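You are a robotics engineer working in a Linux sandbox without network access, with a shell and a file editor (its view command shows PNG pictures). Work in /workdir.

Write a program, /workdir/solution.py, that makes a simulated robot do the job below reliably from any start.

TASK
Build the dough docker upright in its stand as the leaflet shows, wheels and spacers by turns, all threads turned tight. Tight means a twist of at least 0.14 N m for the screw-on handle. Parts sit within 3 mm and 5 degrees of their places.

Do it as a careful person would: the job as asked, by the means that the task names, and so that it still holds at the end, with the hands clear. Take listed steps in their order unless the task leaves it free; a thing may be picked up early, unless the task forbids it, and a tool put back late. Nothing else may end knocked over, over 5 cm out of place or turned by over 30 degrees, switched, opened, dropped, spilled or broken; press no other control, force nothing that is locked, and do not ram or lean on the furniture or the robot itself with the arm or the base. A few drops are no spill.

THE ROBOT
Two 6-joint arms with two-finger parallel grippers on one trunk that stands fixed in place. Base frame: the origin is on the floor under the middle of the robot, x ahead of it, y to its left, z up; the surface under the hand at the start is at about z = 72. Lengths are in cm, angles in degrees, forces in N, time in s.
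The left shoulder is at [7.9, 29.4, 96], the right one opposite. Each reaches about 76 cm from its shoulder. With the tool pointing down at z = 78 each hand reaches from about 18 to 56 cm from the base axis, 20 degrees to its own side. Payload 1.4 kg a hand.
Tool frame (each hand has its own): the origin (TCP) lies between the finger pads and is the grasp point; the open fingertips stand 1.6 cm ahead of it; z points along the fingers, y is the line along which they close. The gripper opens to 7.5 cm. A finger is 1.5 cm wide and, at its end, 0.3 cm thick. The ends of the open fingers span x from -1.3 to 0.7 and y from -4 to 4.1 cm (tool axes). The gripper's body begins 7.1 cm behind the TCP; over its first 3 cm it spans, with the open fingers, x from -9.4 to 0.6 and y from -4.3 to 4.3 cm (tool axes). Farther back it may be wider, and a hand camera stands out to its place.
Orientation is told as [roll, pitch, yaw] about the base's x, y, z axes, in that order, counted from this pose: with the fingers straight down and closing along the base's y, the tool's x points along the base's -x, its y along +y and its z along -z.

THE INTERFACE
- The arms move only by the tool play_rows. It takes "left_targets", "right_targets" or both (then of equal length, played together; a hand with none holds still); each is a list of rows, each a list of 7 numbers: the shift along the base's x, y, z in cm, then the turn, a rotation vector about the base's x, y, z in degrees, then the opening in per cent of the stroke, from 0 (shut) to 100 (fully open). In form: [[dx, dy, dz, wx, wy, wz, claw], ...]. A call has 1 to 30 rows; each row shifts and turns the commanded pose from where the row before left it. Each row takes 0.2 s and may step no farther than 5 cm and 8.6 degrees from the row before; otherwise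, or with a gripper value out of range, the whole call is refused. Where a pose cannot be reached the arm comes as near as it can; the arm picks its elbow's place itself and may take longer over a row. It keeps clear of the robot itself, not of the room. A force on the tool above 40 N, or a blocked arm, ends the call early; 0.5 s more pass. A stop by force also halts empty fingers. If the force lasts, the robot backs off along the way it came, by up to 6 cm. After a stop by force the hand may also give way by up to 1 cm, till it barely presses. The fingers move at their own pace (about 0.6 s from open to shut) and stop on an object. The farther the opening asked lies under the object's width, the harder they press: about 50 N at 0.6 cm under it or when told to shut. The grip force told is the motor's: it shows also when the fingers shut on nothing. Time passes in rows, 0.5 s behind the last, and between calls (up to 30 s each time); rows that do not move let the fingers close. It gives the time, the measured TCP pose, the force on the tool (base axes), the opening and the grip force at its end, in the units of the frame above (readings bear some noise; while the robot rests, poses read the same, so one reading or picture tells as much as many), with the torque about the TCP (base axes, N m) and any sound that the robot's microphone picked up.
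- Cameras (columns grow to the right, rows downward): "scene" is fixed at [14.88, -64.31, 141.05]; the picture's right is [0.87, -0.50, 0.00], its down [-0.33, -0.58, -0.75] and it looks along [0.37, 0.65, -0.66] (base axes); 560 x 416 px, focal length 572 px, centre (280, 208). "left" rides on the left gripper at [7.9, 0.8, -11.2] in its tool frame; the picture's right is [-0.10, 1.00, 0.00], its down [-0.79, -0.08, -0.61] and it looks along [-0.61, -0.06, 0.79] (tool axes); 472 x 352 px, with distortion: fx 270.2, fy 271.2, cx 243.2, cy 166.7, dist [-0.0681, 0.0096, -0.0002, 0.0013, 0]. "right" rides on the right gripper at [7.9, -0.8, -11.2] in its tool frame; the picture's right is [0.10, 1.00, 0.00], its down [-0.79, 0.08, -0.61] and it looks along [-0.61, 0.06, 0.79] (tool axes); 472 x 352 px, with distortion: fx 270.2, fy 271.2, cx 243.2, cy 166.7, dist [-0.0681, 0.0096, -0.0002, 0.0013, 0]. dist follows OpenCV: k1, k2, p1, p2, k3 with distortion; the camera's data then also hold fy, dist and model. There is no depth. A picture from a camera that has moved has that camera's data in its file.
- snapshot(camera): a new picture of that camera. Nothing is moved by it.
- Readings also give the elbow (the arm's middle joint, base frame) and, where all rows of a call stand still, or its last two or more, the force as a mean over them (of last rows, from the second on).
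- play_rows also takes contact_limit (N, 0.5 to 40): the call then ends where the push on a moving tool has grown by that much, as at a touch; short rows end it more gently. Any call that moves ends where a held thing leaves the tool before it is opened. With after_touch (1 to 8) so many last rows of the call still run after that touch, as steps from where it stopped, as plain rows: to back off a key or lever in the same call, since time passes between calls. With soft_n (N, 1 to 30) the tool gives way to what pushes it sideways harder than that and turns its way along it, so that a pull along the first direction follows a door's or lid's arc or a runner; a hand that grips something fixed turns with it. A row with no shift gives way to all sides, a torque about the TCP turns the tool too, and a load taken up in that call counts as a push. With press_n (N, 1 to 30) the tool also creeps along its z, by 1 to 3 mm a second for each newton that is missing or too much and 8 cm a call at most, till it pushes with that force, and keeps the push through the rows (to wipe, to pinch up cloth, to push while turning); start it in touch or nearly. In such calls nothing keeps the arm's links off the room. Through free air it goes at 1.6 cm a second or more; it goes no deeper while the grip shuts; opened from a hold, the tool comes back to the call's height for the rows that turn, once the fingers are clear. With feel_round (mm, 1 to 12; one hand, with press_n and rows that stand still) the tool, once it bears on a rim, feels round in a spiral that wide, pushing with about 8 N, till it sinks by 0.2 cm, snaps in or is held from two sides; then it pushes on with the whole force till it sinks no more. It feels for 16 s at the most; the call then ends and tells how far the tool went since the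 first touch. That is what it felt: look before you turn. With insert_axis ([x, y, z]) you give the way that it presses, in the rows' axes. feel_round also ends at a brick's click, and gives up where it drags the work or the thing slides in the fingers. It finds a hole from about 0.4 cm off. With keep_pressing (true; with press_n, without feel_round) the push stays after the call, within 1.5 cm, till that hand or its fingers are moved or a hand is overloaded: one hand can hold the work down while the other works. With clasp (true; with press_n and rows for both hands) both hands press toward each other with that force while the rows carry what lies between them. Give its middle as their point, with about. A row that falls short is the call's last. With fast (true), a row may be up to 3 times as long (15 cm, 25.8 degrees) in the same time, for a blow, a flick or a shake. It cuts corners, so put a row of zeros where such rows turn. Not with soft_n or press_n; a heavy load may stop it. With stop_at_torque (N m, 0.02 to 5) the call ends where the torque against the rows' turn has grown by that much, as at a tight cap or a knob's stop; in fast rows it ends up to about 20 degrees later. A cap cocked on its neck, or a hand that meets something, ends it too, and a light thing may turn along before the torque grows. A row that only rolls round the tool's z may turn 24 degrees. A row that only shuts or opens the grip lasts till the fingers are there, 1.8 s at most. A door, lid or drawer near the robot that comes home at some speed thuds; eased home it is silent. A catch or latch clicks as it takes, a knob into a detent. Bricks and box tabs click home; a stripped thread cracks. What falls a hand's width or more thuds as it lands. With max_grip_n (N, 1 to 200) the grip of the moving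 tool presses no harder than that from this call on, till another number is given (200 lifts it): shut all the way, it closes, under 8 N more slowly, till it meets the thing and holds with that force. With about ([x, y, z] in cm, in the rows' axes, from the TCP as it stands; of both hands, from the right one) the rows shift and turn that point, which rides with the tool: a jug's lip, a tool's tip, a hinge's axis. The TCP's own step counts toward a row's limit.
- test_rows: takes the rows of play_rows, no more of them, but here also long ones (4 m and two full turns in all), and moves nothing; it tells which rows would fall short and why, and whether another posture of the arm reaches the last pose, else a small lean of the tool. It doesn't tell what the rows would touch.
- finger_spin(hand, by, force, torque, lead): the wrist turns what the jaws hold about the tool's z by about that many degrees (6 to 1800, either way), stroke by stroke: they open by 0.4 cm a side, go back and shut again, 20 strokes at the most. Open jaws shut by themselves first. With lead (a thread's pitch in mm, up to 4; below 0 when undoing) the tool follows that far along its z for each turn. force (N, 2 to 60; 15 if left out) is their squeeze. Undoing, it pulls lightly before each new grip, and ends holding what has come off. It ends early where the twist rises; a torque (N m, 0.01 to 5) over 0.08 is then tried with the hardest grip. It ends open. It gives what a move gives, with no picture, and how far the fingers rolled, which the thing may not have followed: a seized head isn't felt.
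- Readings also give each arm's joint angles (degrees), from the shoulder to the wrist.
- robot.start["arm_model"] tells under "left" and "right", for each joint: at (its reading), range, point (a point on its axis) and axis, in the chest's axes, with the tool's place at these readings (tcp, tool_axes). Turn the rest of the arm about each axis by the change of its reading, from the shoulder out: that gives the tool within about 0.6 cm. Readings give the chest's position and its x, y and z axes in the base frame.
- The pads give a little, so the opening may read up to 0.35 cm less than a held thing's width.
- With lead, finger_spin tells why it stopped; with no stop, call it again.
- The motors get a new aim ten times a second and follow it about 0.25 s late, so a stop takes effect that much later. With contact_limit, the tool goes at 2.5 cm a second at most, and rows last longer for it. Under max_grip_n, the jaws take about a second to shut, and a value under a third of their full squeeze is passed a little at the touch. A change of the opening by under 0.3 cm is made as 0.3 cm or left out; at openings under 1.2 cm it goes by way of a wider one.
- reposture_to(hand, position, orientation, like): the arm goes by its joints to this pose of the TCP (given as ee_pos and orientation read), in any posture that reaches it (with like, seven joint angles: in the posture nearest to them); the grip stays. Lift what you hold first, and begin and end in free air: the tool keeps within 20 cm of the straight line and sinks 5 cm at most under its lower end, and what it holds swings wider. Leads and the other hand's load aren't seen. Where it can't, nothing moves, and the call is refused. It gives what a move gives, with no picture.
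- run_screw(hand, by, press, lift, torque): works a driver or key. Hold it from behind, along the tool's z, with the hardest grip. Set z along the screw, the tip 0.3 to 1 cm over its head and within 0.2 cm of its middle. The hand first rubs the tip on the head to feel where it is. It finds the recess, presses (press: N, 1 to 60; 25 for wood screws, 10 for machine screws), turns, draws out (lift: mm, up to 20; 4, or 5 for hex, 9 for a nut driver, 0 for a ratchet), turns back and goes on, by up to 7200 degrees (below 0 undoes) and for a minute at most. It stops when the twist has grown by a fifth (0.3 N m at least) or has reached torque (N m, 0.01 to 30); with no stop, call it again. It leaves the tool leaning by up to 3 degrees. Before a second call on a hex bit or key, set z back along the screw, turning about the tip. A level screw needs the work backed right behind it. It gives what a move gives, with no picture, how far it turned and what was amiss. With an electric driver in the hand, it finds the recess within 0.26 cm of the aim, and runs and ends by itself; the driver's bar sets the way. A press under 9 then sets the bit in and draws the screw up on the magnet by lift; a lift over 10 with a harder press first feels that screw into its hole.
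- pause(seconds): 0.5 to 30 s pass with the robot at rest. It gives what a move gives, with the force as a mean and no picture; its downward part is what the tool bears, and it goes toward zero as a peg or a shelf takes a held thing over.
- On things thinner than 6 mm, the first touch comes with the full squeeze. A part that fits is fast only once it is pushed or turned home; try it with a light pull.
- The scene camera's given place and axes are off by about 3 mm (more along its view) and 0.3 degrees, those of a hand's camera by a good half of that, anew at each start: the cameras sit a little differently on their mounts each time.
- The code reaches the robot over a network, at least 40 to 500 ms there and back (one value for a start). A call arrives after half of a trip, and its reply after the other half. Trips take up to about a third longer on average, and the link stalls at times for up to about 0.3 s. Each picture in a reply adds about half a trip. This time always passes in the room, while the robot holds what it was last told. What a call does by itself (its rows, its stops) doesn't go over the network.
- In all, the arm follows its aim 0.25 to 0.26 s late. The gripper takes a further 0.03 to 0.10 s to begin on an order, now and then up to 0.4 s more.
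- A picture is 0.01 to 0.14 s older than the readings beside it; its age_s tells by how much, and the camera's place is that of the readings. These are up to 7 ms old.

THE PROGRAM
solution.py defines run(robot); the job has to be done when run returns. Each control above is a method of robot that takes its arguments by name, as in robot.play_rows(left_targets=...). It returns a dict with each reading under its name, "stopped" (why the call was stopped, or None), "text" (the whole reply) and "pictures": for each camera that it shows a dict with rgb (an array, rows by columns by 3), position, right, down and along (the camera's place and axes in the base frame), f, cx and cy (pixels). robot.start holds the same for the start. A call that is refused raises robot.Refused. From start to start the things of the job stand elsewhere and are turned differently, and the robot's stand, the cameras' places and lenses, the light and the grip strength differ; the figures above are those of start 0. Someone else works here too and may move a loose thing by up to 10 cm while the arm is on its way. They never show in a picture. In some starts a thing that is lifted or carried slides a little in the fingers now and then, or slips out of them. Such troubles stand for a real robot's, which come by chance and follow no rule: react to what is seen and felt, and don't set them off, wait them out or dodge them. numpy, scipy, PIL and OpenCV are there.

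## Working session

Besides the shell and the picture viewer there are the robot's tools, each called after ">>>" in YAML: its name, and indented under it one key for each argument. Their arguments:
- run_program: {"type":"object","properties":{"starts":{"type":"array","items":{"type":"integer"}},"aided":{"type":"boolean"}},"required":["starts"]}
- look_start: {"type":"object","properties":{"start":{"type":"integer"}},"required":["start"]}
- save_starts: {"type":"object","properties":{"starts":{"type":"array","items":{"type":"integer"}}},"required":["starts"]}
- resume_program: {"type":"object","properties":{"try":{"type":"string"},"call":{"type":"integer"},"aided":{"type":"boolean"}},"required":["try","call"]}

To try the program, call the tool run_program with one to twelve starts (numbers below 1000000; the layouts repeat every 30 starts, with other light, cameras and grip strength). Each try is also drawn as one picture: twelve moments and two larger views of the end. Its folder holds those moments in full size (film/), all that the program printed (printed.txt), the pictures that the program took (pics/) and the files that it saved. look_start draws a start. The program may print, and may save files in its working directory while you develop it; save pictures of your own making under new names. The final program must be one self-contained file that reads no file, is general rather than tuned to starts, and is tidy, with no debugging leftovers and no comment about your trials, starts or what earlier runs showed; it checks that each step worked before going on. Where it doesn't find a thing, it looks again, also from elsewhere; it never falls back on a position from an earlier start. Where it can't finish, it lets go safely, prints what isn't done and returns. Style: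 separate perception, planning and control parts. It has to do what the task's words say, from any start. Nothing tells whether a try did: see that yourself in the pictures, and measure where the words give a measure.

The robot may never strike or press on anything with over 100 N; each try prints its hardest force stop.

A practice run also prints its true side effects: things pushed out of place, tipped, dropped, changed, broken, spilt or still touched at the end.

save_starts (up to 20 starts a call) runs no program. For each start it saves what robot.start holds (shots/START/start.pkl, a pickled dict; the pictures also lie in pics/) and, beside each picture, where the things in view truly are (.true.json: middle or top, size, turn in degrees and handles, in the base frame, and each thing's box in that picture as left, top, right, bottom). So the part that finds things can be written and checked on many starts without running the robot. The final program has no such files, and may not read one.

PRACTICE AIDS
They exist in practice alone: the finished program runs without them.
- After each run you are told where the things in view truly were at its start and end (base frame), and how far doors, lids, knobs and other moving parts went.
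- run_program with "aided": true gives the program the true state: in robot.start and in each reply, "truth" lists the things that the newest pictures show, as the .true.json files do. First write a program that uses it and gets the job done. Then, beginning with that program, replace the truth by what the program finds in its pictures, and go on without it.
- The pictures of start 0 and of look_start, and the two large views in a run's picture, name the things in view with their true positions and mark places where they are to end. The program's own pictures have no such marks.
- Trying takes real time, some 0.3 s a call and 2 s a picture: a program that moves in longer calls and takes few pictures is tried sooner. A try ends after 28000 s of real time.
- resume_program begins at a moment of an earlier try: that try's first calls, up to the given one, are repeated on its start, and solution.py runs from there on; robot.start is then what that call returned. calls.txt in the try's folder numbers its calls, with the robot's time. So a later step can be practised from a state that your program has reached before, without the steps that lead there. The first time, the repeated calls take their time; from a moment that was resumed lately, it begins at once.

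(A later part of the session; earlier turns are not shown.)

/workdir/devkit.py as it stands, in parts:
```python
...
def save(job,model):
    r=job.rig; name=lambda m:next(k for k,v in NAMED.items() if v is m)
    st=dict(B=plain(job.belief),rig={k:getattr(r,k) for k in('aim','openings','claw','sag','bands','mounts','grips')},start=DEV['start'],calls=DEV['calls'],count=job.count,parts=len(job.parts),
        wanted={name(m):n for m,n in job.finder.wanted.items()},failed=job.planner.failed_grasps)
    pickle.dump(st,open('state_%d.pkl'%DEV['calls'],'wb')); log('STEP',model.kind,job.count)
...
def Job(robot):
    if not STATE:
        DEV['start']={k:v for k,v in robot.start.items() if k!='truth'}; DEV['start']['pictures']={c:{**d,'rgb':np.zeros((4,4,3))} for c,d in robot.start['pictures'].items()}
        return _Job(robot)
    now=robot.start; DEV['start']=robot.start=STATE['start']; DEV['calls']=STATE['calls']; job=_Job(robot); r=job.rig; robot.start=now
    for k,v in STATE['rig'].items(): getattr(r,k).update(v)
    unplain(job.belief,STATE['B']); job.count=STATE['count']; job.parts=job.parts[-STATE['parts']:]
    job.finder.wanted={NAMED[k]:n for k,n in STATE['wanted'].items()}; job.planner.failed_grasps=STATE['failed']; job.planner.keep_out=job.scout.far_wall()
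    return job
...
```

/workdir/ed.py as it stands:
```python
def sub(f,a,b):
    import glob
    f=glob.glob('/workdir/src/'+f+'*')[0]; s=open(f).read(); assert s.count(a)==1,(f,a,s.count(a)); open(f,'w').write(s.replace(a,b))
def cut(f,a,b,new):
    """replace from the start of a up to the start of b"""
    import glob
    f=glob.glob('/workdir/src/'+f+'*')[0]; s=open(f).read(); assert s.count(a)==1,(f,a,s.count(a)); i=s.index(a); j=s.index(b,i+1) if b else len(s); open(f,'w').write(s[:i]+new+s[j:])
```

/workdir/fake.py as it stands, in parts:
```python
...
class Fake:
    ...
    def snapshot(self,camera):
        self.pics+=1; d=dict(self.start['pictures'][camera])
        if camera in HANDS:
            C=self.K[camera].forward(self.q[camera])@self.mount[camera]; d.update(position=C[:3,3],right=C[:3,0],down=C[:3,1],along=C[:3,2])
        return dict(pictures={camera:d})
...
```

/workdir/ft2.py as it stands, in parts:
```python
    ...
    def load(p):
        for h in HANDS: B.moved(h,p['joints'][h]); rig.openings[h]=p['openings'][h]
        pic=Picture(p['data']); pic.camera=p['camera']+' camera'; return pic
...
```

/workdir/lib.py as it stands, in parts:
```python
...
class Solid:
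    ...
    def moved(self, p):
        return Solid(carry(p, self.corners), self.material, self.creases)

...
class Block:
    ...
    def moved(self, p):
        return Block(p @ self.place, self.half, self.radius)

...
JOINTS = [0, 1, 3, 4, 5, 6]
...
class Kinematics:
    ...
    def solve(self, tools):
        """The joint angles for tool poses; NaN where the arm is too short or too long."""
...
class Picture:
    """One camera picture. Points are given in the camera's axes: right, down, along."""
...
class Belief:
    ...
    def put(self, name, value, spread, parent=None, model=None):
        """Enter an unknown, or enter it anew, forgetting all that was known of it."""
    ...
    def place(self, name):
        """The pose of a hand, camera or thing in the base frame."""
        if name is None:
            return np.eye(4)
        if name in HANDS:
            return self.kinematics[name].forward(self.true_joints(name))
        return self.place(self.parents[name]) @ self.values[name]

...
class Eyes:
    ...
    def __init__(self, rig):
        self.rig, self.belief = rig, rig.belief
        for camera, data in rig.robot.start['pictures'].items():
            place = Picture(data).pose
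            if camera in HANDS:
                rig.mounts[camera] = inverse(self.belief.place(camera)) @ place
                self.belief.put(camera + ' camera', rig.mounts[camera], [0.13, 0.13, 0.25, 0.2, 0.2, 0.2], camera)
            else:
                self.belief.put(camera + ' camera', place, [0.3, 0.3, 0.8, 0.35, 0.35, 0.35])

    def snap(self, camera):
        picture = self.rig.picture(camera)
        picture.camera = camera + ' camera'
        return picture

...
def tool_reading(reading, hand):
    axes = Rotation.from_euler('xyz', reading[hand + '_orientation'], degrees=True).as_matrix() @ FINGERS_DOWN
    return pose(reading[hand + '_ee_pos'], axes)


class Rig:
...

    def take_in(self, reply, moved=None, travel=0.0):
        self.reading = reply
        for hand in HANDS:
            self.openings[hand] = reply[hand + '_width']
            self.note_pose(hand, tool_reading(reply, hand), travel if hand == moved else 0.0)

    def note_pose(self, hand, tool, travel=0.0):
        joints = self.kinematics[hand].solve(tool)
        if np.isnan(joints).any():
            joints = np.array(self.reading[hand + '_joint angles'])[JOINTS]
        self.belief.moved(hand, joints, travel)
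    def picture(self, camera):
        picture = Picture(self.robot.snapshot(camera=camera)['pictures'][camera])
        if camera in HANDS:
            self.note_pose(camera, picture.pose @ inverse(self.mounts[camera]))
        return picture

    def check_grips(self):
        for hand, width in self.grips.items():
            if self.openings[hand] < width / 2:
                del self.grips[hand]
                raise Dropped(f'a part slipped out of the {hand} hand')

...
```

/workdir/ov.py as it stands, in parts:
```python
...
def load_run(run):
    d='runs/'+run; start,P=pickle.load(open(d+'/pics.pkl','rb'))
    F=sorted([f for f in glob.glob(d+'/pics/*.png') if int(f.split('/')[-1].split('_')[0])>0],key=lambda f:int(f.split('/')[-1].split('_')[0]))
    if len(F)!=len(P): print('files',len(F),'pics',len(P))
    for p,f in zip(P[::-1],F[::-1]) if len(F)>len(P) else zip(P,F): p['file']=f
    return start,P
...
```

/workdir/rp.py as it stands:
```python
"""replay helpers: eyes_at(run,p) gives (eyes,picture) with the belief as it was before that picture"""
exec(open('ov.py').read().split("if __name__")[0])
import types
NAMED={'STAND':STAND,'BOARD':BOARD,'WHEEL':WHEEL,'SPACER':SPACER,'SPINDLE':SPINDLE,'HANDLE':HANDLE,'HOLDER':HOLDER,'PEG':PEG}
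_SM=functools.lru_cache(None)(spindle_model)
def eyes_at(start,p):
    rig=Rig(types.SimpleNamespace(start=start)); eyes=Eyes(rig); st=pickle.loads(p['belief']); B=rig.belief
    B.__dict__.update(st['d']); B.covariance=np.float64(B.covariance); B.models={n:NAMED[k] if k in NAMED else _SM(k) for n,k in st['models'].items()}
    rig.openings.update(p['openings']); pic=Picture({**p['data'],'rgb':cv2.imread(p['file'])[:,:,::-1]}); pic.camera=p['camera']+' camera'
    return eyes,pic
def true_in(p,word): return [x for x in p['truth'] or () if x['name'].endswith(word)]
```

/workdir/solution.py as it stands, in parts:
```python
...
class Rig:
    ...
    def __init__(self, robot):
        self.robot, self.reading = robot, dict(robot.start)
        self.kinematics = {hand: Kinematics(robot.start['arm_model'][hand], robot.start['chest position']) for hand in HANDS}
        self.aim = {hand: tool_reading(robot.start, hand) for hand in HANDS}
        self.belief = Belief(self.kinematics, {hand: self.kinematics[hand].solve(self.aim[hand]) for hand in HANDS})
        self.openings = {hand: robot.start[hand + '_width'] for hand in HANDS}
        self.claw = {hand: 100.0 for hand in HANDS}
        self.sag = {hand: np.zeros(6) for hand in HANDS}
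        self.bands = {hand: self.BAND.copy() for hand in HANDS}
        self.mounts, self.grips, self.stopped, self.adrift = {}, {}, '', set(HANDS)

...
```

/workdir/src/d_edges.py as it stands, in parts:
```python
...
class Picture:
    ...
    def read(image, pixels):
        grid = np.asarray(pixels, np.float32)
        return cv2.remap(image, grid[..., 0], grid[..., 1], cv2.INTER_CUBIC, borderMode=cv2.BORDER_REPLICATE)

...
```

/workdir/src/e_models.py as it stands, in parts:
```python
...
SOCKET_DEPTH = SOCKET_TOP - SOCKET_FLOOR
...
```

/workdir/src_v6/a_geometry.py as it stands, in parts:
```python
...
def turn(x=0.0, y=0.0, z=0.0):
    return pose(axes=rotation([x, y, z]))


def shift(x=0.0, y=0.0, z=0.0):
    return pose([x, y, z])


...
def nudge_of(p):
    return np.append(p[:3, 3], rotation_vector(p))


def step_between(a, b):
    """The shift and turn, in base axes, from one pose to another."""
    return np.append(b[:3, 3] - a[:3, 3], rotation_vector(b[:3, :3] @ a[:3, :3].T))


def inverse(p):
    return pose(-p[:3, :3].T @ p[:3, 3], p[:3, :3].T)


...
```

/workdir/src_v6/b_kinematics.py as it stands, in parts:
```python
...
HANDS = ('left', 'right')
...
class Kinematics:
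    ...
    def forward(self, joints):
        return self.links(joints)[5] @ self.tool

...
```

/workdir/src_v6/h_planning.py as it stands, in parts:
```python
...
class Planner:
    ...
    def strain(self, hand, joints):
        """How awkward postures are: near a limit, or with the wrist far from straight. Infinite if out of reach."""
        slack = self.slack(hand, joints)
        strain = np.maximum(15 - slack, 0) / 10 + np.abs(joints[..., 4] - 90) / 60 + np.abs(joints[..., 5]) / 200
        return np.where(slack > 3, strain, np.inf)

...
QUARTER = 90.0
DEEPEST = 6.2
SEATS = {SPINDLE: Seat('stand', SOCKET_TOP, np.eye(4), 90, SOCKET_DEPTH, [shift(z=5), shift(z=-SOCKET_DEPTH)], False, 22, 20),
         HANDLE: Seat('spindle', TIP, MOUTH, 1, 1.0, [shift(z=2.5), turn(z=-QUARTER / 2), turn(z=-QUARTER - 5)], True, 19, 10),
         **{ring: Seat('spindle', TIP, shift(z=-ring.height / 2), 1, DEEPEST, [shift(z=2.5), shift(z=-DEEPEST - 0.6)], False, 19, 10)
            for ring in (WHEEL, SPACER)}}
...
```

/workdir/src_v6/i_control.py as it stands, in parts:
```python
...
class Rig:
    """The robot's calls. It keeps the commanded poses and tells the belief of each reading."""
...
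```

```bash
cd /workdir && python3 - <<'E'
from ed import *
sub('h_planning',"        return np.where(slack > 3, strain, np.inf)","        return np.where(slack > 0.5, strain + 10 * (slack < 3), np.inf)")
sub('h_planning',"[shift(z=5), shift(z=-SOCKET_DEPTH)]","[shift(z=6), shift(z=-SOCKET_DEPTH)]")
sub('h_planning',"[shift(z=2.5), turn(z=-QUARTER / 2)","[shift(z=3.5), turn(z=-QUARTER / 2)")
sub('h_planning',"[shift(z=2.5), shift(z=-DEEPEST - 0.6)]","[shift(z=3.5), shift(z=-DEEPEST - 0.6)]")
E
grep -n "STEP handle" runs/029_start128/log.txt; awk '$1>=453 && $1<=560' runs/029_start128/log.txt | grep -v " see " | cut -c1-170 | sed -n 10,110p
```

```text
819: 453  575.6 STEP handle 9
 462  587.0   grip right True 2.32
 463  588.4   go straight right [ 32.93 -21.06  79.69] miss [-0.03 -0.01 -0.3 ] F [-0.8 -0.1 -2.5] Tz -0.02 w 2.32
 464  588.4 HELD handle [-0.05 -0.02  0.16 -0.3   0.35  0.1 ] [-0.73 -0.4   0.51 -0.24 -0.12 -3.39]
 464  588.4 PRESENT
 465  595.3   go visit right [ 37.62   1.14 100.16] miss [ 0.09 -0.06 -0.45] F [1.5 1.7 0.4] Tz 0.01 w 2.32
 467  601.7   go visit left [28.67  4.02 97.27] miss [-0.03 -0.07  0.24] F [-0.8  0.5  2.2] Tz -0.07 w 7.5
 468  601.7 ENGAGE
 469  603.2   go straight right [37.59  0.38 97.73] miss [ 0.04 -0.14 -0.28] F [0.8 0.7 0.6] Tz -0.01 w 2.32
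 470  604.0   go trim right [37.49  0.59 97.71] miss [-0.07  0.08 -0.02] F [ 0.3 -0.9  2.5] Tz 0.02 w 2.32
 471  604.8   go trim right [37.69  0.4  97.73] miss [ 0.12 -0.11  0.02] F [-0.1 -0.3  0.1] Tz -0.01 w 2.32
 472  605.6   go trim right [37.38  0.52 97.77] miss [-0.14  0.01  0.04] F [-1.4 -0.3  0.8] Tz -0.04 w 2.32
 473  606.4   go trim right [37.4   0.53 97.76] miss [-0.11 -0.   -0.  ] F [ 0.2 -2.   0.8] Tz 0.02 w 2.32
 475  606.4  OFF keep_in_sight [-0.25  0.03  0.1 ] tilt 1.4 yaw 27.0 [0.04 0.03 0.02]
 476  608.2   go trim right [37.34  0.88 97.79] miss [-0.34 -0.06 -0.02] F [ 3.1  0.4 -2.9] Tz 0.06 w 2.32
 477  609.0   go trim right [37.55  0.98 97.75] miss [-0.15  0.07 -0.02] F [ 0.9 -0.1 -2. ] Tz 0.05 w 2.32
 478  609.8   go trim right [37.76  0.87 97.74] miss [ 0.08 -0.07 -0.  ] F [ 1.3  0.8 -1.8] Tz 0.04 w 2.32
 479  610.6   go trim right [37.61  0.99 97.73] miss [-0.08  0.05 -0.02] F [2.4 0.  0.7] Tz -0.01 w 2.32
 481  610.6  OFF keep_in_sight [ 0.16 -0.12  0.04] tilt 1.8 yaw 36.4 [0.04 0.02 0.02]
 482  612.3   go trim right [37.55  0.73 97.83] miss [-0.1  -0.23  0.  ] F [ 0.2  0.8 -1.7] Tz 0.0 w 2.32
 483  613.1   go trim right [37.63  0.94 97.8 ] miss [-0.03 -0.03 -0.01] F [ 0.9 -0.9 -1.7] Tz 0.0 w 2.32
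 485  613.1  OFF keep_in_sight [ 0.11 -0.14  0.19] tilt 1.9 yaw 42.0 [0.04 0.02 0.02]
 486  614.8   go trim right [37.67  0.85 98.11] miss [ 0.01 -0.12  0.32] F [ 2.1  1.1 -0.9] Tz 0.0 w 2.32
 487  615.6   go trim right [37.6   0.99 97.78] miss [-0.06  0.03 -0.05] F [-0.5 -0.7  1.7] Tz -0.01 w 2.32
 488  616.5   go trim right [37.58  1.03 97.78] miss [-0.06  0.04  0.  ] F [ 1.5 -1.5  0.9] Tz 0.01 w 2.32
 489  617.3   go trim right [37.76  0.92 97.65] miss [ 0.12 -0.05 -0.14] F [-0.6  0.1  1.7] Tz 0.03 w 2.32
 491  617.3  OFF keep_in_sight [ 0.18 -0.1   0.04] tilt 2.0 yaw 37.2 [0.04 0.02 0.02]
 492  618.9   go trim right [37.51  0.91 97.72] miss [-0.16 -0.05 -0.12] F [ 2.2  1.1 -3.4] Tz -0.04 w 2.32
 493  619.7   go trim right [37.48  1.07 97.97] miss [-0.16  0.11  0.13] F [ 3.4  1.  -2.6] Tz 0.05 w 2.32
 494  620.5   go trim right [37.64  0.94 97.87] miss [-0.   -0.02  0.03] F [-1.2 -1.   1.5] Tz 0.0 w 2.32
 496  620.5  OFF keep_in_sight [ 0.15 -0.13  0.28] tilt 1.6 yaw 43.1 [0.03 0.02 0.02]
 497  622.1   go trim right [37.53  0.89 97.92] miss [-0.13 -0.06  0.04] F [-0.9  0.6  0.3] Tz -0.02 w 2.32
 498  622.9   go trim right [37.54  1.06 97.79] miss [-0.11  0.11 -0.12] F [ 0.4 -0.7  0. ] Tz 0.03 w 2.32
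 499  623.7   go trim right [37.69  0.9  97.78] miss [ 0.05 -0.06 -0.02] F [-1.3 -1.   1. ] Tz 0.01 w 2.32
 501  623.7  OFF keep_in_sight [ 0.15 -0.17  0.11] tilt 1.8 yaw 44.8 [0.03 0.02 0.02]
 502  625.4   go trim right [37.54  0.79 97.79] miss [-0.12 -0.15 -0.05] F [ 0.3  1.2 -2.5] Tz -0.05 w 2.32
 503  626.3   go trim right [37.6   1.02 98.15] miss [-0.06  0.08  0.38] F [ 0.9  0.9 -2.6] Tz 0.02 w 2.32
 504  627.1   go trim right [37.74  0.84 97.88] miss [ 0.07 -0.09  0.04] F [-0.6  0.   0.8] Tz -0.02 w 2.32
 505  627.9   go trim right [37.56  1.02 97.85] miss [-0.09  0.09 -0.03] F [-0.1  0.2  1.3] Tz -0.04 w 2.32
 507  627.9  OFF keep_in_sight [ 0.09 -0.26  0.19] tilt 1.8 yaw 38.2 [0.03 0.02 0.02]
 508  630.0   go lower right [37.93  0.97 97.65] miss [-0.02 -0.04  0.81] F [-1.5 -1.7  2.7] Tz -0.03 w 2.32
 510  630.0  OFF engage [ 0.07 -0.26  0.04] tilt 0.7 yaw -17.6 [0.05 0.02 0.02]
 511  631.6   go straight right [37.79  0.86 98.6 ] miss [ 0.02 -0.16  0.02] F [-0.8  0.5 -3. ] Tz -0.06 w 2.32
 513  631.6  OFF engage [ 0.24 -0.18  0.9 ] tilt 0.8 yaw -26.4 [0.05 0.03 0.03]
 514  633.1   go straight right [37.79  0.91 98.18] miss [0.12 0.06 0.1 ] F [1.3 1.5 0.1] Tz 0.0 w 2.32
 515  633.9   go trim right [37.64  0.9  97.99] miss [-0.05  0.04 -0.04] F [-0.6  0.4  0.3] Tz -0.06 w 2.32
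 517  633.9  OFF keep_in_sight [ 0.25 -0.06  0.34] tilt 0.5 yaw 10.3 [0.04 0.02 0.02]
 518  635.3   go trim right [37.53  0.67 97.83] miss [-0.14 -0.2  -0.09] F [-1.7  0.6  0.8] Tz -0.04 w 2.32
 519  636.1   go trim right [37.57  0.93 97.79] miss [-0.1   0.07 -0.14] F [ 0.8  0.3 -2.2] Tz 0.02 w 2.32
 520  636.9   go trim right [37.67  0.79 97.95] miss [ 0.01 -0.08  0.03] F [ 1.6  0.3 -2.6] Tz 0.04 w 2.32
 521  637.8   go trim right [37.62  0.95 98.08] miss [-0.05  0.08  0.13] F [ 3.5  1.4 -2.4] Tz 0.04 w 2.32
 523  637.8  OFF keep_in_sight [ 0.15 -0.23  0.4 ] tilt 0.7 yaw 23.2 [0.04 0.02 0.02]
 524  639.1   go trim right [37.52  0.75 98.1 ] miss [-0.14 -0.11  0.11] F [ 1.7  0.5 -2.2] Tz -0.04 w 2.32
 525  639.9   go trim right [37.6   0.86 98.04] miss [-0.06 -0.    0.07] F [ 0.1 -0.4  0.2] Tz 0.04 w 2.32
 527  639.9  OFF keep_in_sight [ 0.16 -0.09  0.47] tilt 0.8 yaw 22.5 [0.04 0.02 0.02]
 528  641.5   go trim right [37.6   0.66 98.06] miss [-0.07 -0.2   0.01] F [-0.8 -0.8  1. ] Tz -0.06 w 2.32
 529  642.3   go trim right [37.57  0.88 98.05] miss [-0.09  0.02 -0.01] F [1.  0.4 0.4] Tz 0.01 w 2.32
 530  643.1   go trim right [37.68  0.91 98.05] miss [0.04 0.03 0.  ] F [ 0.6 -0.3  1.2] Tz 0.05 w 2.32
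 532  643.1  OFF keep_in_sight [ 0.22 -0.17  0.43] tilt 0.9 yaw 25.2 [0.04 0.02 0.02]
 533  644.5   go trim right [37.51  0.72 98.05] miss [-0.17 -0.13  0.03] F [-1.3 -0.7  0.4] Tz -0.02 w 2.32
 534  645.4   go trim right [37.53  0.91 97.99] miss [-0.14  0.06 -0.05] F [-1.8 -1.6  0.5] Tz 0.04 w 2.32
 535  646.2   go trim right [37.76  0.75 97.91] miss [ 0.09 -0.1  -0.08] F [0.3 0.5 1.2] Tz 0.06 w 2.32
 536  647.1   go trim right [37.66  0.94 98.29] miss [0.01 0.1  0.28] F [ 2.3  1.  -0.1] Tz 0.04 w 2.32
 538  647.1  OFF keep_in_sight [ 0.25 -0.15  0.58] tilt 0.6 yaw 0.3 [0.04 0.02 0.02]
 539  648.7   go trim right [37.45  0.76 97.77] miss [-0.19 -0.08 -0.26] F [-2.6 -1.   1.2] Tz -0.04 w 2.32
 540  649.5   go trim right [37.61  0.96 97.92] miss [-0.03  0.13 -0.11] F [ 1.9  1.  -1.2] Tz 0.06 w 2.32
 541  650.3   go trim right [37.66  0.79 98.11] miss [ 0.03 -0.04  0.09] F [ 1.2  0.1 -2.3] Tz 0.0 w 2.32
 543  650.3  OFF keep_in_sight [ 0.2  -0.06  0.51] tilt 0.7 yaw 17.1 [0.03 0.02 0.02]
 544  651.8   go trim right [37.46  0.78 98.18] miss [-0.18 -0.06  0.09] F [ 0.5  0.8 -2.5] Tz -0.03 w 2.32
 545  652.6   go trim right [37.49  0.99 98.05] miss [-0.15  0.15  0.03] F [-2.6 -1.6  1.4] Tz 0.03 w 2.32
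 546  653.5   go trim right [37.68  0.86 98.02] miss [ 0.04  0.03 -0.04] F [-1.6  0.3 -0.3] Tz 0.06 w 2.32
 548  653.5  OFF keep_in_sight [ 0.19 -0.13  0.44] tilt 0.8 yaw 20.6 [0.03 0.02 0.02]
 549  655.8   go lower right [37.84  0.93 97.64] miss [ 0.04 -0.11  0.81] F [-0.6  0.5  3.2] Tz -0.01 w 2.32
 551  655.8  OFF engage [ 0.14 -0.19  0.05] tilt 0.9 yaw 41.2 [0.05 0.03 0.02]
 552  657.3   go straight right [37.78  0.92 98.31] miss [-0.07 -0.09 -0.27] F [ 2.9  0.2 -3.2] Tz 0.06 w 2.32
 554  657.3  OFF engage [ 0.19 -0.34  0.65] tilt 1.3 yaw -44.1 [0.04 0.02 0.02]
 555  658.8   go straight right [37.6   0.84 98.12] miss [0.   0.01 0.04] F [0.8 0.  0.4] Tz -0.05 w 2.32
 557  658.8  OFF keep_in_sight [ 0.17 -0.19  0.56] tilt 0.2 yaw 11.3 [0.04 0.02 0.02]
 558  660.1   go trim right [37.49  0.72 97.64] miss [-0.11 -0.1  -0.38] F [0.5 1.3 0.6] Tz -0.06 w 2.32
 559  661.1   go trim right [37.48  0.91 98.04] miss [-0.11  0.09  0.01] F [ 1.7  0.  -0.7] Tz 0.1 w 2.32
 560  661.9   go trim right [37.64  0.77 98.05] miss [ 0.07 -0.06  0.01] F [ 0.5  1.6 -1.6] Tz -0.02 w 2.32
```

```bash
cd /workdir && cat > pl.py <<'E'
exec(open('rp.py').read())
run=sys.argv[1]; start,P=load_run(run); lo,hi=int(sys.argv[2]),int(sys.argv[3]); h=sys.argv[4]
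for p in P:
    if lo<=p['n']<=hi:
        st=pickle.loads(p['belief'])['d']; v=st['values']; nm=[n for n,q in st['parents'].items() if q==h and 'camera' not in n and n in pickle.loads(p['belief'])['models']]
        print(p['n'],p['camera'][0],'J',st['joints'][h],'off',v[h+' offset'],'play',v[h+' play'],v[nm[0]][:3,3] if nm else '')
E
python3 pl.py 029_start128 464 560 right
```

```text
464 r J [ 28.06  18.53 128.66  32.97  90.18 -83.76] off [-0.47 -0.36  0.41 -0.26  0.04 -3.3 ] play [-0.25 -0.02  0.1   0.02 -0.18 -0.1 ] [-0.91 -0.07  0.73]
466 r J [ 24.5   17.53 126.   -50.96  18.61   2.16] off [-0.47 -0.37  0.41 -0.26  0.04 -3.29] play [-0.14 -0.01  0.05  0.   -0.   -0.  ] [-0.95 -0.01  0.86]
468 l J [ 24.31  17.22 126.6  -51.33  18.4    2.48] off [-0.44 -0.34  0.44 -0.23  0.04 -3.28] play [-0.04  0.17  0.18  0.08 -0.03  0.01] [-0.93 -0.01  0.81]
474 l J [ 23.37  20.24 128.3  -54.9   16.36   1.4 ] off [-0.44 -0.31  0.4  -0.21  0.06 -3.28] play [-0.03  0.12  0.08  0.03  0.02 -0.  ] [-1.08 -0.14  1.46]
475 r J [ 23.56  20.66 127.72 -54.55  16.55   1.12] off [-0.44 -0.31  0.4  -0.21  0.06 -3.28] play [-0.03  0.11  0.07  0.03  0.02 -0.  ] [-1.08 -0.14  1.46]
480 l J [ 24.19  20.02 128.23 -54.17  18.48   1.16] off [-0.4  -0.29  0.35 -0.15  0.13 -3.2 ] play [-0.13  0.11  0.06  0.14  0.06  0.04] [-1.02 -0.02  0.94]
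481 r J [ 24.33  20.33 127.74 -53.85  18.74   0.89] off [-0.4  -0.29  0.35 -0.15  0.13 -3.2 ] play [-0.12  0.11  0.05  0.13  0.06  0.04] [-1.02 -0.02  0.94]
484 l J [ 24.19  19.53 128.26 -53.39  18.88   0.83] off [-0.41 -0.29  0.37 -0.15  0.12 -3.19] play [-0.13  0.15  0.09  0.21  0.04  0.03] [-1.   -0.02  0.91]
485 r J [ 24.35  19.77 127.78 -52.96  19.08   0.56] off [-0.41 -0.29  0.37 -0.15  0.12 -3.19] play [-0.13  0.14  0.09  0.19  0.04  0.03] [-1.   -0.02  0.91]
490 l J [ 24.07  20.11 128.26 -54.41  18.86   1.5 ] off [-0.41 -0.29  0.37 -0.15  0.11 -3.21] play [-0.15  0.16  0.07  0.13  0.02 -0.01] [-1.   -0.02  0.9 ]
491 r J [ 24.14  20.37 127.73 -53.95  19.03   1.18] off [-0.41 -0.29  0.37 -0.15  0.11 -3.21] play [-0.14  0.16  0.07  0.12  0.02 -0.01] [-1.   -0.02  0.9 ]
495 l J [ 23.97  19.65 128.31 -54.05  18.96   1.14] off [-0.38 -0.3   0.39 -0.16  0.1  -3.19] play [ 0.03  0.12  0.09  0.17 -0.07  0.02] [-1.   -0.02  0.89]
496 r J [ 24.01  19.97 127.79 -53.67  18.98   0.81] off [-0.38 -0.3   0.39 -0.16  0.1  -3.19] play [ 0.03  0.11  0.08  0.16 -0.07  0.02] [-1.   -0.02  0.89]
500 l J [ 23.79  19.87 128.25 -53.99  18.78   1.11] off [-0.37 -0.3   0.38 -0.14  0.1  -3.18] play [ 0.08  0.1   0.04  0.18 -0.09  0.08] [-1.   -0.02  0.89]
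501 r J [ 23.96  20.22 127.78 -53.67  18.98   0.82] off [-0.37 -0.3   0.38 -0.14  0.1  -3.18] play [ 0.08  0.1   0.04  0.17 -0.08  0.07] [-1.   -0.02  0.89]
506 l J [ 23.98  19.95 128.35 -54.75  18.67   1.71] off [-0.36 -0.29  0.37 -0.14  0.09 -3.18] play [ 0.09  0.12  0.01  0.13 -0.06  0.03] [-0.99 -0.02  0.88]
507 r J [ 24.1   20.29 127.82 -54.34  18.85   1.37] off [-0.36 -0.29  0.37 -0.14  0.09 -3.18] play [ 0.08  0.11  0.01  0.12 -0.06  0.03] [-0.99 -0.02  0.88]
509 l J [ 24.    20.84 127.99 -55.75  18.39   1.15] off [-0.41 -0.28  0.36 -0.12  0.09 -3.18] play [-0.16  0.11 -0.    0.16 -0.    0.06] [-0.99 -0.02  0.88]
510 r J [ 24.14  21.   127.6  -55.29  18.64   0.84] off [-0.41 -0.28  0.36 -0.12  0.09 -3.18] play [-0.15  0.1  -0.    0.14 -0.    0.06] [-0.99 -0.02  0.88]
512 l J [ 23.7   19.92 127.15 -55.09  16.99   2.06] off [-0.41 -0.29  0.37 -0.12  0.08 -3.17] play [-0.14  0.07  0.03  0.21 -0.04  0.09] [-0.99 -0.01  0.88]
513 r J [ 23.94  20.22 126.67 -54.72  17.22   1.74] off [-0.41 -0.29  0.37 -0.12  0.08 -3.17] play [-0.13  0.07  0.03  0.2  -0.04  0.08] [-0.99 -0.01  0.88]
516 l J [ 23.64  21.46 127.76 -58.82  16.34   3.41] off [-0.39 -0.28  0.37 -0.11  0.08 -3.17] play [-0.07  0.14  0.02  0.1  -0.01  0.04] [-0.98 -0.02  0.87]
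517 r J [ 23.81  21.79 127.23 -58.38  16.57   3.06] off [-0.39 -0.28  0.37 -0.11  0.08 -3.17] play [-0.07  0.13  0.02  0.09 -0.01  0.04] [-0.98 -0.02  0.87]
522 l J [ 23.72  20.99 127.91 -58.13  17.02   3.15] off [-0.38 -0.28  0.37 -0.1   0.08 -3.16] play [-0.01  0.12  0.05  0.13 -0.03  0.11] [-0.99 -0.02  0.88]
523 r J [ 23.86  21.25 127.45 -57.66  17.24   2.77] off [-0.38 -0.28  0.37 -0.1   0.08 -3.16] play [-0.01  0.11  0.04  0.12 -0.03  0.1 ] [-0.99 -0.02  0.88]
526 l J [ 23.76  20.86 127.95 -57.84  16.86   3.16] off [-0.41 -0.27  0.37 -0.09  0.08 -3.16] play [-0.14  0.16  0.06  0.17  0.02  0.11] [-0.99 -0.02  0.88]
527 r J [ 23.96  21.14 127.43 -57.37  17.1    2.81] off [-0.41 -0.27  0.37 -0.09  0.08 -3.16] play [-0.13  0.15  0.05  0.16  0.02  0.1 ] [-0.99 -0.02  0.88]
531 l J [ 23.88  20.86 127.97 -57.77  17.38   3.07] off [-0.42 -0.28  0.38 -0.09  0.07 -3.15] play [-0.17  0.1   0.07  0.15 -0.02  0.11] [-0.99 -0.02  0.88]
532 r J [ 24.01  21.16 127.48 -57.33  17.52   2.77] off [-0.42 -0.28  0.38 -0.09  0.07 -3.15] play [-0.16  0.1   0.06  0.14 -0.01  0.11] [-0.99 -0.02  0.88]
537 l J [ 23.89  20.84 128.23 -59.31  17.5    3.83] off [-0.42 -0.28  0.38 -0.09  0.07 -3.15] play [-0.13  0.09  0.06  0.12 -0.01  0.1 ] [-0.99 -0.02  0.88]
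538 r J [ 23.95  21.06 127.73 -58.59  17.5    3.32] off [-0.42 -0.28  0.38 -0.09  0.07 -3.15] play [-0.13  0.08  0.05  0.1  -0.01  0.09] [-0.99 -0.02  0.88]
542 l J [ 23.62  20.7  128.23 -58.3   17.21   3.29] off [-0.41 -0.27  0.38 -0.07  0.07 -3.14] play [-0.07  0.14  0.05  0.16  0.03  0.15] [-0.99 -0.02  0.88]
543 r J [ 23.79  20.84 127.82 -57.77  17.53   2.9 ] off [-0.41 -0.27  0.38 -0.07  0.07 -3.14] play [-0.07  0.13  0.05  0.15  0.03  0.14] [-0.99 -0.02  0.88]
547 l J [ 23.6   20.75 128.25 -58.09  17.6    3.13] off [-0.39 -0.27  0.38 -0.07  0.07 -3.14] play [ 0.05  0.14  0.07  0.12 -0.01  0.12] [-0.99 -0.02  0.88]
548 r J [ 23.71  20.98 127.78 -57.63  17.74   2.8 ] off [-0.39 -0.27  0.38 -0.07  0.07 -3.14] play [ 0.05  0.14  0.07  0.11 -0.01  0.11] [-0.99 -0.02  0.88]
550 l J [ 23.51  22.17 128.29 -60.77  17.52   3.49] off [-0.38 -0.28  0.39 -0.08  0.07 -3.13] play [ 0.09  0.08  0.09  0.07 -0.08  0.1 ] [-0.99 -0.02  0.88]
551 r J [ 23.71  22.47 127.76 -60.22  17.77   3.1 ] off [-0.38 -0.28  0.39 -0.08  0.07 -3.13] play [ 0.09  0.07  0.08  0.06 -0.08  0.1 ] [-0.99 -0.02  0.88]
553 l J [ 23.63  20.04 127.23 -54.3   17.62   1.58] off [-0.39 -0.28  0.4  -0.09  0.06 -3.14] play [ 0.07  0.02  0.11  0.01 -0.13  0.04] [-0.99 -0.02  0.88]
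554 r J [ 23.67  20.27 126.64 -53.78  17.76   1.21] off [-0.39 -0.28  0.4  -0.09  0.06 -3.14] play [ 0.07  0.02  0.1   0.01 -0.13  0.04] [-0.99 -0.02  0.88]
556 l J [ 23.56  20.58 128.39 -58.37  17.46   2.82] off [-0.39 -0.27  0.4  -0.08  0.06 -3.13] play [ 0.07  0.14  0.09  0.04 -0.1   0.05] [-0.99 -0.02  0.87]
557 r J [ 23.67  20.9  127.92 -57.93  17.61   2.44] off [-0.39 -0.27  0.4  -0.08  0.06 -3.13] play [ 0.07  0.13  0.08  0.04 -0.1   0.05] [-0.99 -0.02  0.87]
```

```bash
cd /workdir && cat > mt.py <<'E'
exec(open('rp.py').read())
for run in sorted(sum([glob.glob('runs/'+a) for a in sys.argv[1:]],[])):
    run=run[5:]; start,P=load_run(run); rig=Rig(types.SimpleNamespace(start=start)); D={h:[] for h in HANDS}
    for a,b in zip(P,P[1:]):
        if b['n']==a['n']+1 and b['camera'] in HANDS and a['camera']!=b['camera']:
            h=b['camera']; ja,jb=(pickle.loads(p['belief'])['d']['joints'][h] for p in (a,b)); K=rig.kinematics[h]
            A,Bm=K.forward(ja),K.forward(jb); D[h].append(np.r_[nudge_of(inverse(A)@Bm),step_between(A,Bm)[:3]])
    for h in HANDS:
        if D[h]: d=np.array(D[h]); print(run,h,len(d),'tool',np.median(d,0)[:6],'sd',d.std(0)[:6],'base',np.median(d,0)[6:],d.std(0)[6:])
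E
python3 mt.py '029_*' '027_*'; python3 - <<'E'
import pickle
s=pickle.load(open('/workdir/runs/029_start128/pics.pkl','rb'))[0]
print({k:v for k,v in s.items() if k not in('pictures','arm_model','text')}); print({k:v for k,v in s['pictures']['right'].items() if k!='rgb'})
E
```

```text
027_start104 left 16 tool [-0.03  0.08  0.03  0.    0.05 -0.02] sd [0.02 0.03 0.02 0.05 0.04 0.03] base [ 0.08  0.03 -0.01] [0.03 0.02 0.02]
027_start104 right 22 tool [ 0.07 -0.01  0.01  0.02  0.01 -0.01] sd [0.03 0.03 0.03 0.04 0.05 0.04] base [-0.02 -0.04 -0.05] [0.02 0.03 0.03]
027_start105 left 29 tool [ 0.03 -0.11 -0.09 -0.07  0.01  0.01] sd [0.02 0.04 0.02 0.04 0.04 0.05] base [-0.14 -0.    0.05] [0.03 0.02 0.02]
027_start105 right 36 tool [-0.15  0.06  0.01 -0.04  0.06  0.04] sd [0.05 0.03 0.06 0.06 0.05 0.04] base [-0.01  0.09  0.13] [0.05 0.03 0.05]
027_start111 left 16 tool [-0.03  0.05  0.08 -0.01 -0.06  0.  ] sd [0.02 0.03 0.02 0.02 0.04 0.03] base [ 0.08 -0.   -0.05] [0.03 0.02 0.02]
027_start111 right 40 tool [ 0.1  -0.01 -0.02  0.03  0.05  0.01] sd [0.04 0.04 0.03 0.04 0.06 0.03] base [-0.03 -0.08 -0.04] [0.02 0.03 0.04]
027_start117 left 30 tool [-0.07 -0.09 -0.06  0.06  0.03 -0.03] sd [0.03 0.02 0.03 0.04 0.08 0.03] base [-0.05 -0.08  0.09] [0.02 0.02 0.04]
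027_start117 right 23 tool [-0.05  0.07 -0.09  0.09 -0.    0.03] sd [0.05 0.06 0.03 0.05 0.04 0.05] base [-0.05  0.02  0.12] [0.06 0.03 0.04]
027_start93 left 27 tool [-0.   -0.05 -0.07  0.02 -0.07  0.04] sd [0.03 0.03 0.03 0.04 0.06 0.05] base [-0.06 -0.02  0.06] [0.02 0.03 0.04]
027_start93 right 35 tool [-0.1   0.07  0.04  0.    0.1  -0.09] sd [0.02 0.03 0.05 0.05 0.04 0.04] base [0.   0.13 0.03] [0.04 0.03 0.04]
027_start96 left 36 tool [-0.13 -0.01 -0.   -0.14 -0.   -0.04] sd [0.05 0.03 0.08 0.06 0.11 0.05] base [ 0.02 -0.09  0.08] [0.06 0.06 0.08]
027_start96 right 25 tool [ 0.    0.07 -0.05 -0.02 -0.03  0.02] sd [0.02 0.02 0.03 0.04 0.06 0.03] base [-0.05  0.04  0.04] [0.02 0.01 0.03]
027_start98 left 20 tool [ 0.04 -0.05 -0.04 -0.08 -0.06 -0.01] sd [0.01 0.03 0.02 0.04 0.04 0.05] base [-0.07  0.    0.01] [0.02 0.03 0.01]
027_start98 right 29 tool [-0.05 -0.    0.05 -0.14  0.04 -0.06] sd [0.02 0.03 0.05 0.05 0.04 0.05] base [0.04 0.06 0.  ] [0.02 0.05 0.02]
027_start99 left 19 tool [ 0.06 -0.03 -0.05 -0.   -0.04  0.01] sd [0.03 0.02 0.02 0.04 0.03 0.03] base [-0.09  0.02  0.02] [0.03 0.02 0.01]
027_start99 right 37 tool [-0.08 -0.02  0.05 -0.03  0.07 -0.01] sd [0.03 0.04 0.07 0.04 0.04 0.04] base [0.07 0.06 0.01] [0.03 0.07 0.02]
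029_start123 left 19 tool [ 0.03 -0.   -0.03 -0.02 -0.07 -0.05] sd [0.02 0.04 0.03 0.05 0.05 0.05] base [-0.03  0.02  0.01] [0.03 0.03 0.03]
029_start123 right 27 tool [-0.05  0.01  0.04 -0.03  0.03  0.02] sd [0.03 0.03 0.06 0.04 0.03 0.06] base [0.02 0.07 0.02] [0.02 0.05 0.03]
029_start126 left 30 tool [ 0.   -0.09 -0.07 -0.01  0.05  0.12] sd [0.06 0.04 0.03 0.05 0.05 0.05] base [-0.11 -0.02  0.05] [0.03 0.03 0.03]
029_start126 right 20 tool [-0.11  0.04 -0.05  0.   -0.05  0.01] sd [0.03 0.02 0.02 0.04 0.04 0.03] base [0.02 0.08 0.09] [0.02 0.02 0.03]
029_start128 left 18 tool [ 0.09  0.    0.02 -0.04 -0.03 -0.04] sd [0.04 0.03 0.02 0.04 0.04 0.04] base [-0.05  0.05 -0.06] [0.03 0.03 0.03]
029_start128 right 91 tool [ 0.01 -0.17  0.13  0.05  0.07 -0.11] sd [0.05 0.05 0.04 0.05 0.03 0.07] base [ 0.15  0.15 -0.03] [0.04 0.07 0.04]
029_start129 left 18 tool [-0.   -0.06 -0.04 -0.07  0.03 -0.03] sd [0.02 0.02 0.02 0.05 0.02 0.03] base [-0.05 -0.04  0.03] [0.02 0.02 0.02]
029_start129 right 21 tool [-0.09  0.05 -0.01  0.05  0.14 -0.05] sd [0.02 0.02 0.05 0.05 0.06 0.06] base [-0.01  0.09  0.06] [0.03 0.03 0.03]
029_start134 left 24 tool [-0.07  0.04  0.07  0.02  0.03 -0.02] sd [0.02 0.04 0.02 0.04 0.03 0.04] base [ 0.09 -0.04 -0.03] [0.04 0.03 0.02]
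029_start134 right 23 tool [ 0.05  0.01  0.01 -0.03 -0.02  0.09] sd [0.02 0.02 0.06 0.05 0.07 0.06] base [-0.04 -0.04 -0.03] [0.02 0.05 0.02]
029_start135 left 20 tool [-0.03 -0.06 -0.02  0.04 -0.    0.02] sd [0.02 0.02 0.02 0.04 0.05 0.03] base [-0.04 -0.05  0.03] [0.02 0.01 0.02]
029_start135 right 25 tool [-0.04  0.09 -0.01  0.03  0.09 -0.04] sd [0.04 0.03 0.02 0.05 0.04 0.04] base [-0.05  0.05  0.05] [0.04 0.02 0.04]
029_start140 left 27 tool [-0.02  0.08  0.05  0.02 -0.02 -0.02] sd [0.03 0.04 0.04 0.05 0.06 0.04] base [ 0.09  0.02 -0.03] [0.03 0.03 0.05]
029_start140 right 14 tool [ 0.03 -0.05  0.02  0.06  0.01 -0.  ] sd [0.02 0.02 0.02 0.05 0.04 0.03] base [ 0.01 -0.05 -0.03] [0.01 0.02 0.02]
029_start147 left 21 tool [ 0.06 -0.09 -0.09 -0.07 -0.04  0.01] sd [0.03 0.04 0.04 0.05 0.04 0.03] base [-0.13  0.02  0.05] [0.05 0.02 0.02]
029_start147 right 30 tool [-0.1   0.01  0.01 -0.    0.04 -0.04] sd [0.05 0.02 0.06 0.06 0.04 0.03] base [0.04 0.07 0.06] [0.03 0.06 0.04]
{'stopped': None, 'time_s': 0.0, 'left_ee_pos': [31.91, 9.49, 97.06], 'left_orientation': [-0.8, -0.2, -0.2], 'left_contact_force': [-0.2, 0.5, 0.0], 'left_wrist_torque': [0.01, 0.03, 0.02], 'left_width': 7.5, 'left_grasp_force': 0.1, 'left_joint angles': [33.8, 20.2, 0.0, 82.8, 76.4, 89.4, 33.6], 'left_elbow': [15.31, 23.79, 120.81], 'right_ee_pos': [27.94, -18.3, 100.99], 'right_orientation': [0.6, -0.2, -0.1], 'right_contact_force': [-0.9, -0.2, 0.0], 'right_wrist_torque': [0.04, -0.03, 0.0], 'right_width': 7.5, 'right_grasp_force': 0.1, 'right_joint angles': [23.7, 3.4, 0.0, 94.2, 81.9, 89.5, 23.8], 'right_elbow': [9.3, -28.59, 122.4], 'chest position': [-0.0, -0.0, 95.99], 'chest axes': [[1.0, -0.0004, 0.0], [0.0004, 1.0, 0.0], [0.0, 0.0, 1.0]]}
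{'position': array([ 20.  , -19.04, 112.19]), 'right': array([-0.0943,  0.9955,  0.0103]), 'down': array([0.7845, 0.0679, 0.6164]), 'along': array([ 0.613 ,  0.0662, -0.7873]), 'f': 270.2, 'cx': 243.2, 'cy': 166.7, 'fy': 271.2, 'dist': array([-0.0681,  0.0096, -0.0002,  0.0013,  0.    ]), 'model': 'radial', 'age_s': 0.016}
```

```bash
cd /workdir && python3 - <<'E'
from ed import *
cut('i_control','    def take_in(self','    def check_grips','''    def take_in(self, reply, moved=None, travel=0.0):
        self.reading = reply
        for hand in HANDS:
            self.openings[hand] = reply[hand + '_width']
            joints = self.kinematics[hand].solve(tool_reading(reply, hand))
            if np.isnan(joints).any():
                joints = np.array(reply[hand + '_joint angles'])[JOINTS]
            self.belief.moved(hand, joints, travel if hand == moved else 0.0)

''')
sub('i_control',"self.mounts, self.grips, self.stopped, self.adrift = {}, {}, '', set(HANDS)","self.grips, self.stopped, self.adrift = {}, '', set(HANDS)")
sub('g_eyes','''                rig.mounts[camera] = inverse(self.belief.place(camera)) @ place
                self.belief.put(camera + ' camera', rig.mounts[camera], [0.13, 0.13, 0.25, 0.2, 0.2, 0.2], camera)
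''','''                mount = inverse(self.belief.place(camera)) @ place
                self.belief.put(camera + ' camera', mount, [0.15, 0.15, 0.25, 0.2, 0.2, 0.2], camera)
''')
sub('g_eyes','''        picture = self.rig.picture(camera)
        picture.camera = camera + ' camera'
''','''        picture = Picture(self.rig.robot.snapshot(camera=camera)['pictures'][camera])
        picture.camera = camera + ' camera'
''')
E
sed -i "s/'bands','mounts','grips'/'bands','grips'/; s/for k,v in STATE\['rig'\].items(): getattr(r,k).update(v)/for k,v in STATE['rig'].items(): getattr(r,k,{}).update(v)/" devkit.py; grep -n "mounts\|note_pose\|rig.picture\|shape_aloft" src/*.py *.py | grep -v "^solution.py\|^lib.py" | cut -c1-160; cat fake.py | head -70
```

```text
p8.py:4:        rig.picture('scene'); t=rig.last_truth
p9.py:4:        rig.picture('scene'); t=rig.last_truth
pcommon.py:17:        rig={k:getattr(rig,k) for k in('aim','openings','claw','sag','bands','mounts')},model=rig.arm_model,more=more,count=sum(s.material in('red
ro5.py:2:WHEEL.shape=WHEEL.shape_aloft
exec(open('dbg.py').read())
import sys,traceback,os
SHIFT=float(os.environ.get('SHIFT',0))
class Fake:
    class Refused(Exception): pass
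    def __init__(self,s):
        self.start=start_of(s); self.K={h:Kinematics(self.start['arm_model'][h],self.start['chest position']) for h in HANDS}
        self.cmd={h:tool_reading(self.start,h) for h in HANDS}; self.q={h:self.K[h].solve(self.cmd[h]) for h in HANDS}; self.w={h:7.5 for h in HANDS}
        self.mount={h:inverse(self.cmd[h])@Picture(self.start['pictures'][h]).pose for h in HANDS}; self.calls=self.pics=self.rows=self.strokes=0
        T=truth_of(s); self.T=[]; rng=np.random.default_rng(s)
        for n,m in(('docker stand',STAND),('docker spindle',SPINDLE),('spiked wheel board',BOARD),('docker parts board',BOARD),('spiked wheel',WHEEL),('red spacer',SPACER),('screw-on handle',HANDLE)):
            for t in T.get(n,[]):
                c=np.array(t['centre']); R=rotation([0,0,t['yaw']+90*(m is BOARD) if m is not HANDLE else rng.uniform(0,360)])
                if m in(STAND,BOARD,SPINDLE): c[2]=72+(m is SPINDLE)
                if m is STAND and SHIFT: c[0]=np.clip(c[0]+SHIFT,24,58)
                self.T.append([m,pose(c,R),t['tilt']])
        boards=[p for m,p,_ in self.T if m is BOARD]
        for e in self.T:
            if e[0] in(WHEEL,SPACER,HANDLE):
                tilt=abs(90-e[2]) if e[0] is HANDLE else min(e[2],180-e[2])
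                if tilt>2 and boards:
                    b=min(boards,key=lambda b:np.linalg.norm(b[:2,3]-e[1][:2,3])); l=carry(inverse(b),e[1][:3,3])[:2]; k=np.argmax(np.abs(l)-[16,13.5]); out=b[:3,k]*np.sign(l[k])
                    e[1]=pose(e[1][:3,3],rotation(np.cross(UP,out)*tilt)@e[1][:3,:3])
        self.short={m.kind:c-sum(e[0] is m for e in self.T) for m,c in Finder.COUNT.items() if c>sum(e[0] is m for e in self.T)}
        for m,c in Finder.COUNT.items():
            while sum(e[0] is m for e in self.T)<c and m is not BOARD:
                p=np.array([rng.uniform(25,55),rng.uniform(15,48)*(1 if m is WHEEL else -1),0])
                d=min(BOARD.blocks[0].moved(b).distance(p+[0,0,72.99]) for b in boards)
                if min(np.linalg.norm(e[1][:2,3]-p[:2]) for e in self.T if e[0] is not BOARD)>9 and (d>4 or d<0): self.T.append([m,pose(p+[0,0,72+(d<0)+m.height/2]),0])
    def reposture_to(self,hand,position,orientation,like):
        self.cmd[hand]=self.K[hand].forward(self.q[hand]); return self.play_rows()
    def play_rows(self,stop_at_torque=None,**k):
        self.calls+=1; stopped=None; text=''
        for h in HANDS:
            rows=k.get(h+'_targets',[]); assert len(rows)<=30
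            for r in rows:
                self.rows+=1; assert np.linalg.norm(r[:3])<=5 and np.linalg.norm(r[3:6])<=8.6 and 0<=r[6]<=100
                self.cmd[h]=pose(self.cmd[h][:3,3]+r[:3],rotation(r[3:6])@self.cmd[h][:3,:3]); q=self.K[h].solve(self.cmd[h])
                if np.isnan(q).any() or (q<self.K[h].range[:,0]).any() or (q>self.K[h].range[:,1]).any(): text='as far as the arm can'; print('   LIMIT',h,q); self.cmd[h]=self.K[h].forward(self.q[h]); break
                b=Rig.BAND*[1,np.linalg.norm(self.cmd[h][:2,3]-self.K[h].points[0][:2])/50,1,1,1,1]; self.q[h]=np.clip(self.q[h],q-b,q+b); self.w[h]=r[6]*.075
            if rows and self.w[h]==0:
                B=self.job.belief; p=self.K[h].forward(self.q[h])[:3,3]
                near=[(min(b.moved(B.place(n)).distance(p) for b in m.blocks)-(B.parents[n]==h)*99,m.width) for n,m in B.models.items() if m.width]
                self.w[h]=min(near)[1]-.08
        if stop_at_torque:
            self.strokes+=1
            if self.strokes>24: stopped='the torque grew'; self.cmd={h:self.K[h].forward(self.q[h]) for h in HANDS}
        r=dict(stopped=stopped,text=text,time_s=self.rows*.2+self.calls*.7)
        for h in HANDS:
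            T=self.K[h].forward(self.q[h]); r[h+'_ee_pos']=T[:3,3]; r[h+'_orientation']=Rotation.from_matrix(T[:3,:3]@FINGERS_DOWN.T).as_euler('xyz',degrees=True); r[h+'_width']=self.w[h]
            r[h+'_joint angles']=np.insert(self.q[h],2,0); r[h+'_wrist_torque']=[0,0,.6*(self.strokes>24)]
        return r
    def snapshot(self,camera):
        self.pics+=1; d=dict(self.start['pictures'][camera])
        if camera in HANDS:
            C=self.K[camera].forward(self.q[camera])@self.mount[camera]; d.update(position=C[:3,3],right=C[:3,0],down=C[:3,1],along=C[:3,2])
        return dict(pictures={camera:d})
def outline(eyes,picture,name):
    return Outline(picture,eyes.belief.models[name].shape,eyes.belief.relative(name,picture.camera)[0],eyes.blockers(picture,name))
def sight(self,picture,name,settled=False):
    if name in HANDS: return Sighting(True,False,False)
    o=outline(self,picture,name); return Sighting(o.length>40,False,False)
Eyes.sight=sight
def search(self,picture,model):
    B=self.belief
    for e in list(self.eyes.rig.robot.T):
        if e[0] is model and self.missing(model):
            name=next(n for n in([model.kind] if self.COUNT[model]==1 else [f'{model.kind} {k}' for k in range(5)]) if n not in B.models)
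            B.put(name,e[1],[.01]*6,None,model); o=outline(self.eyes,picture,name)
            if o.share>(.3 if model is SPINDLE else .6) and o.length>50:
```

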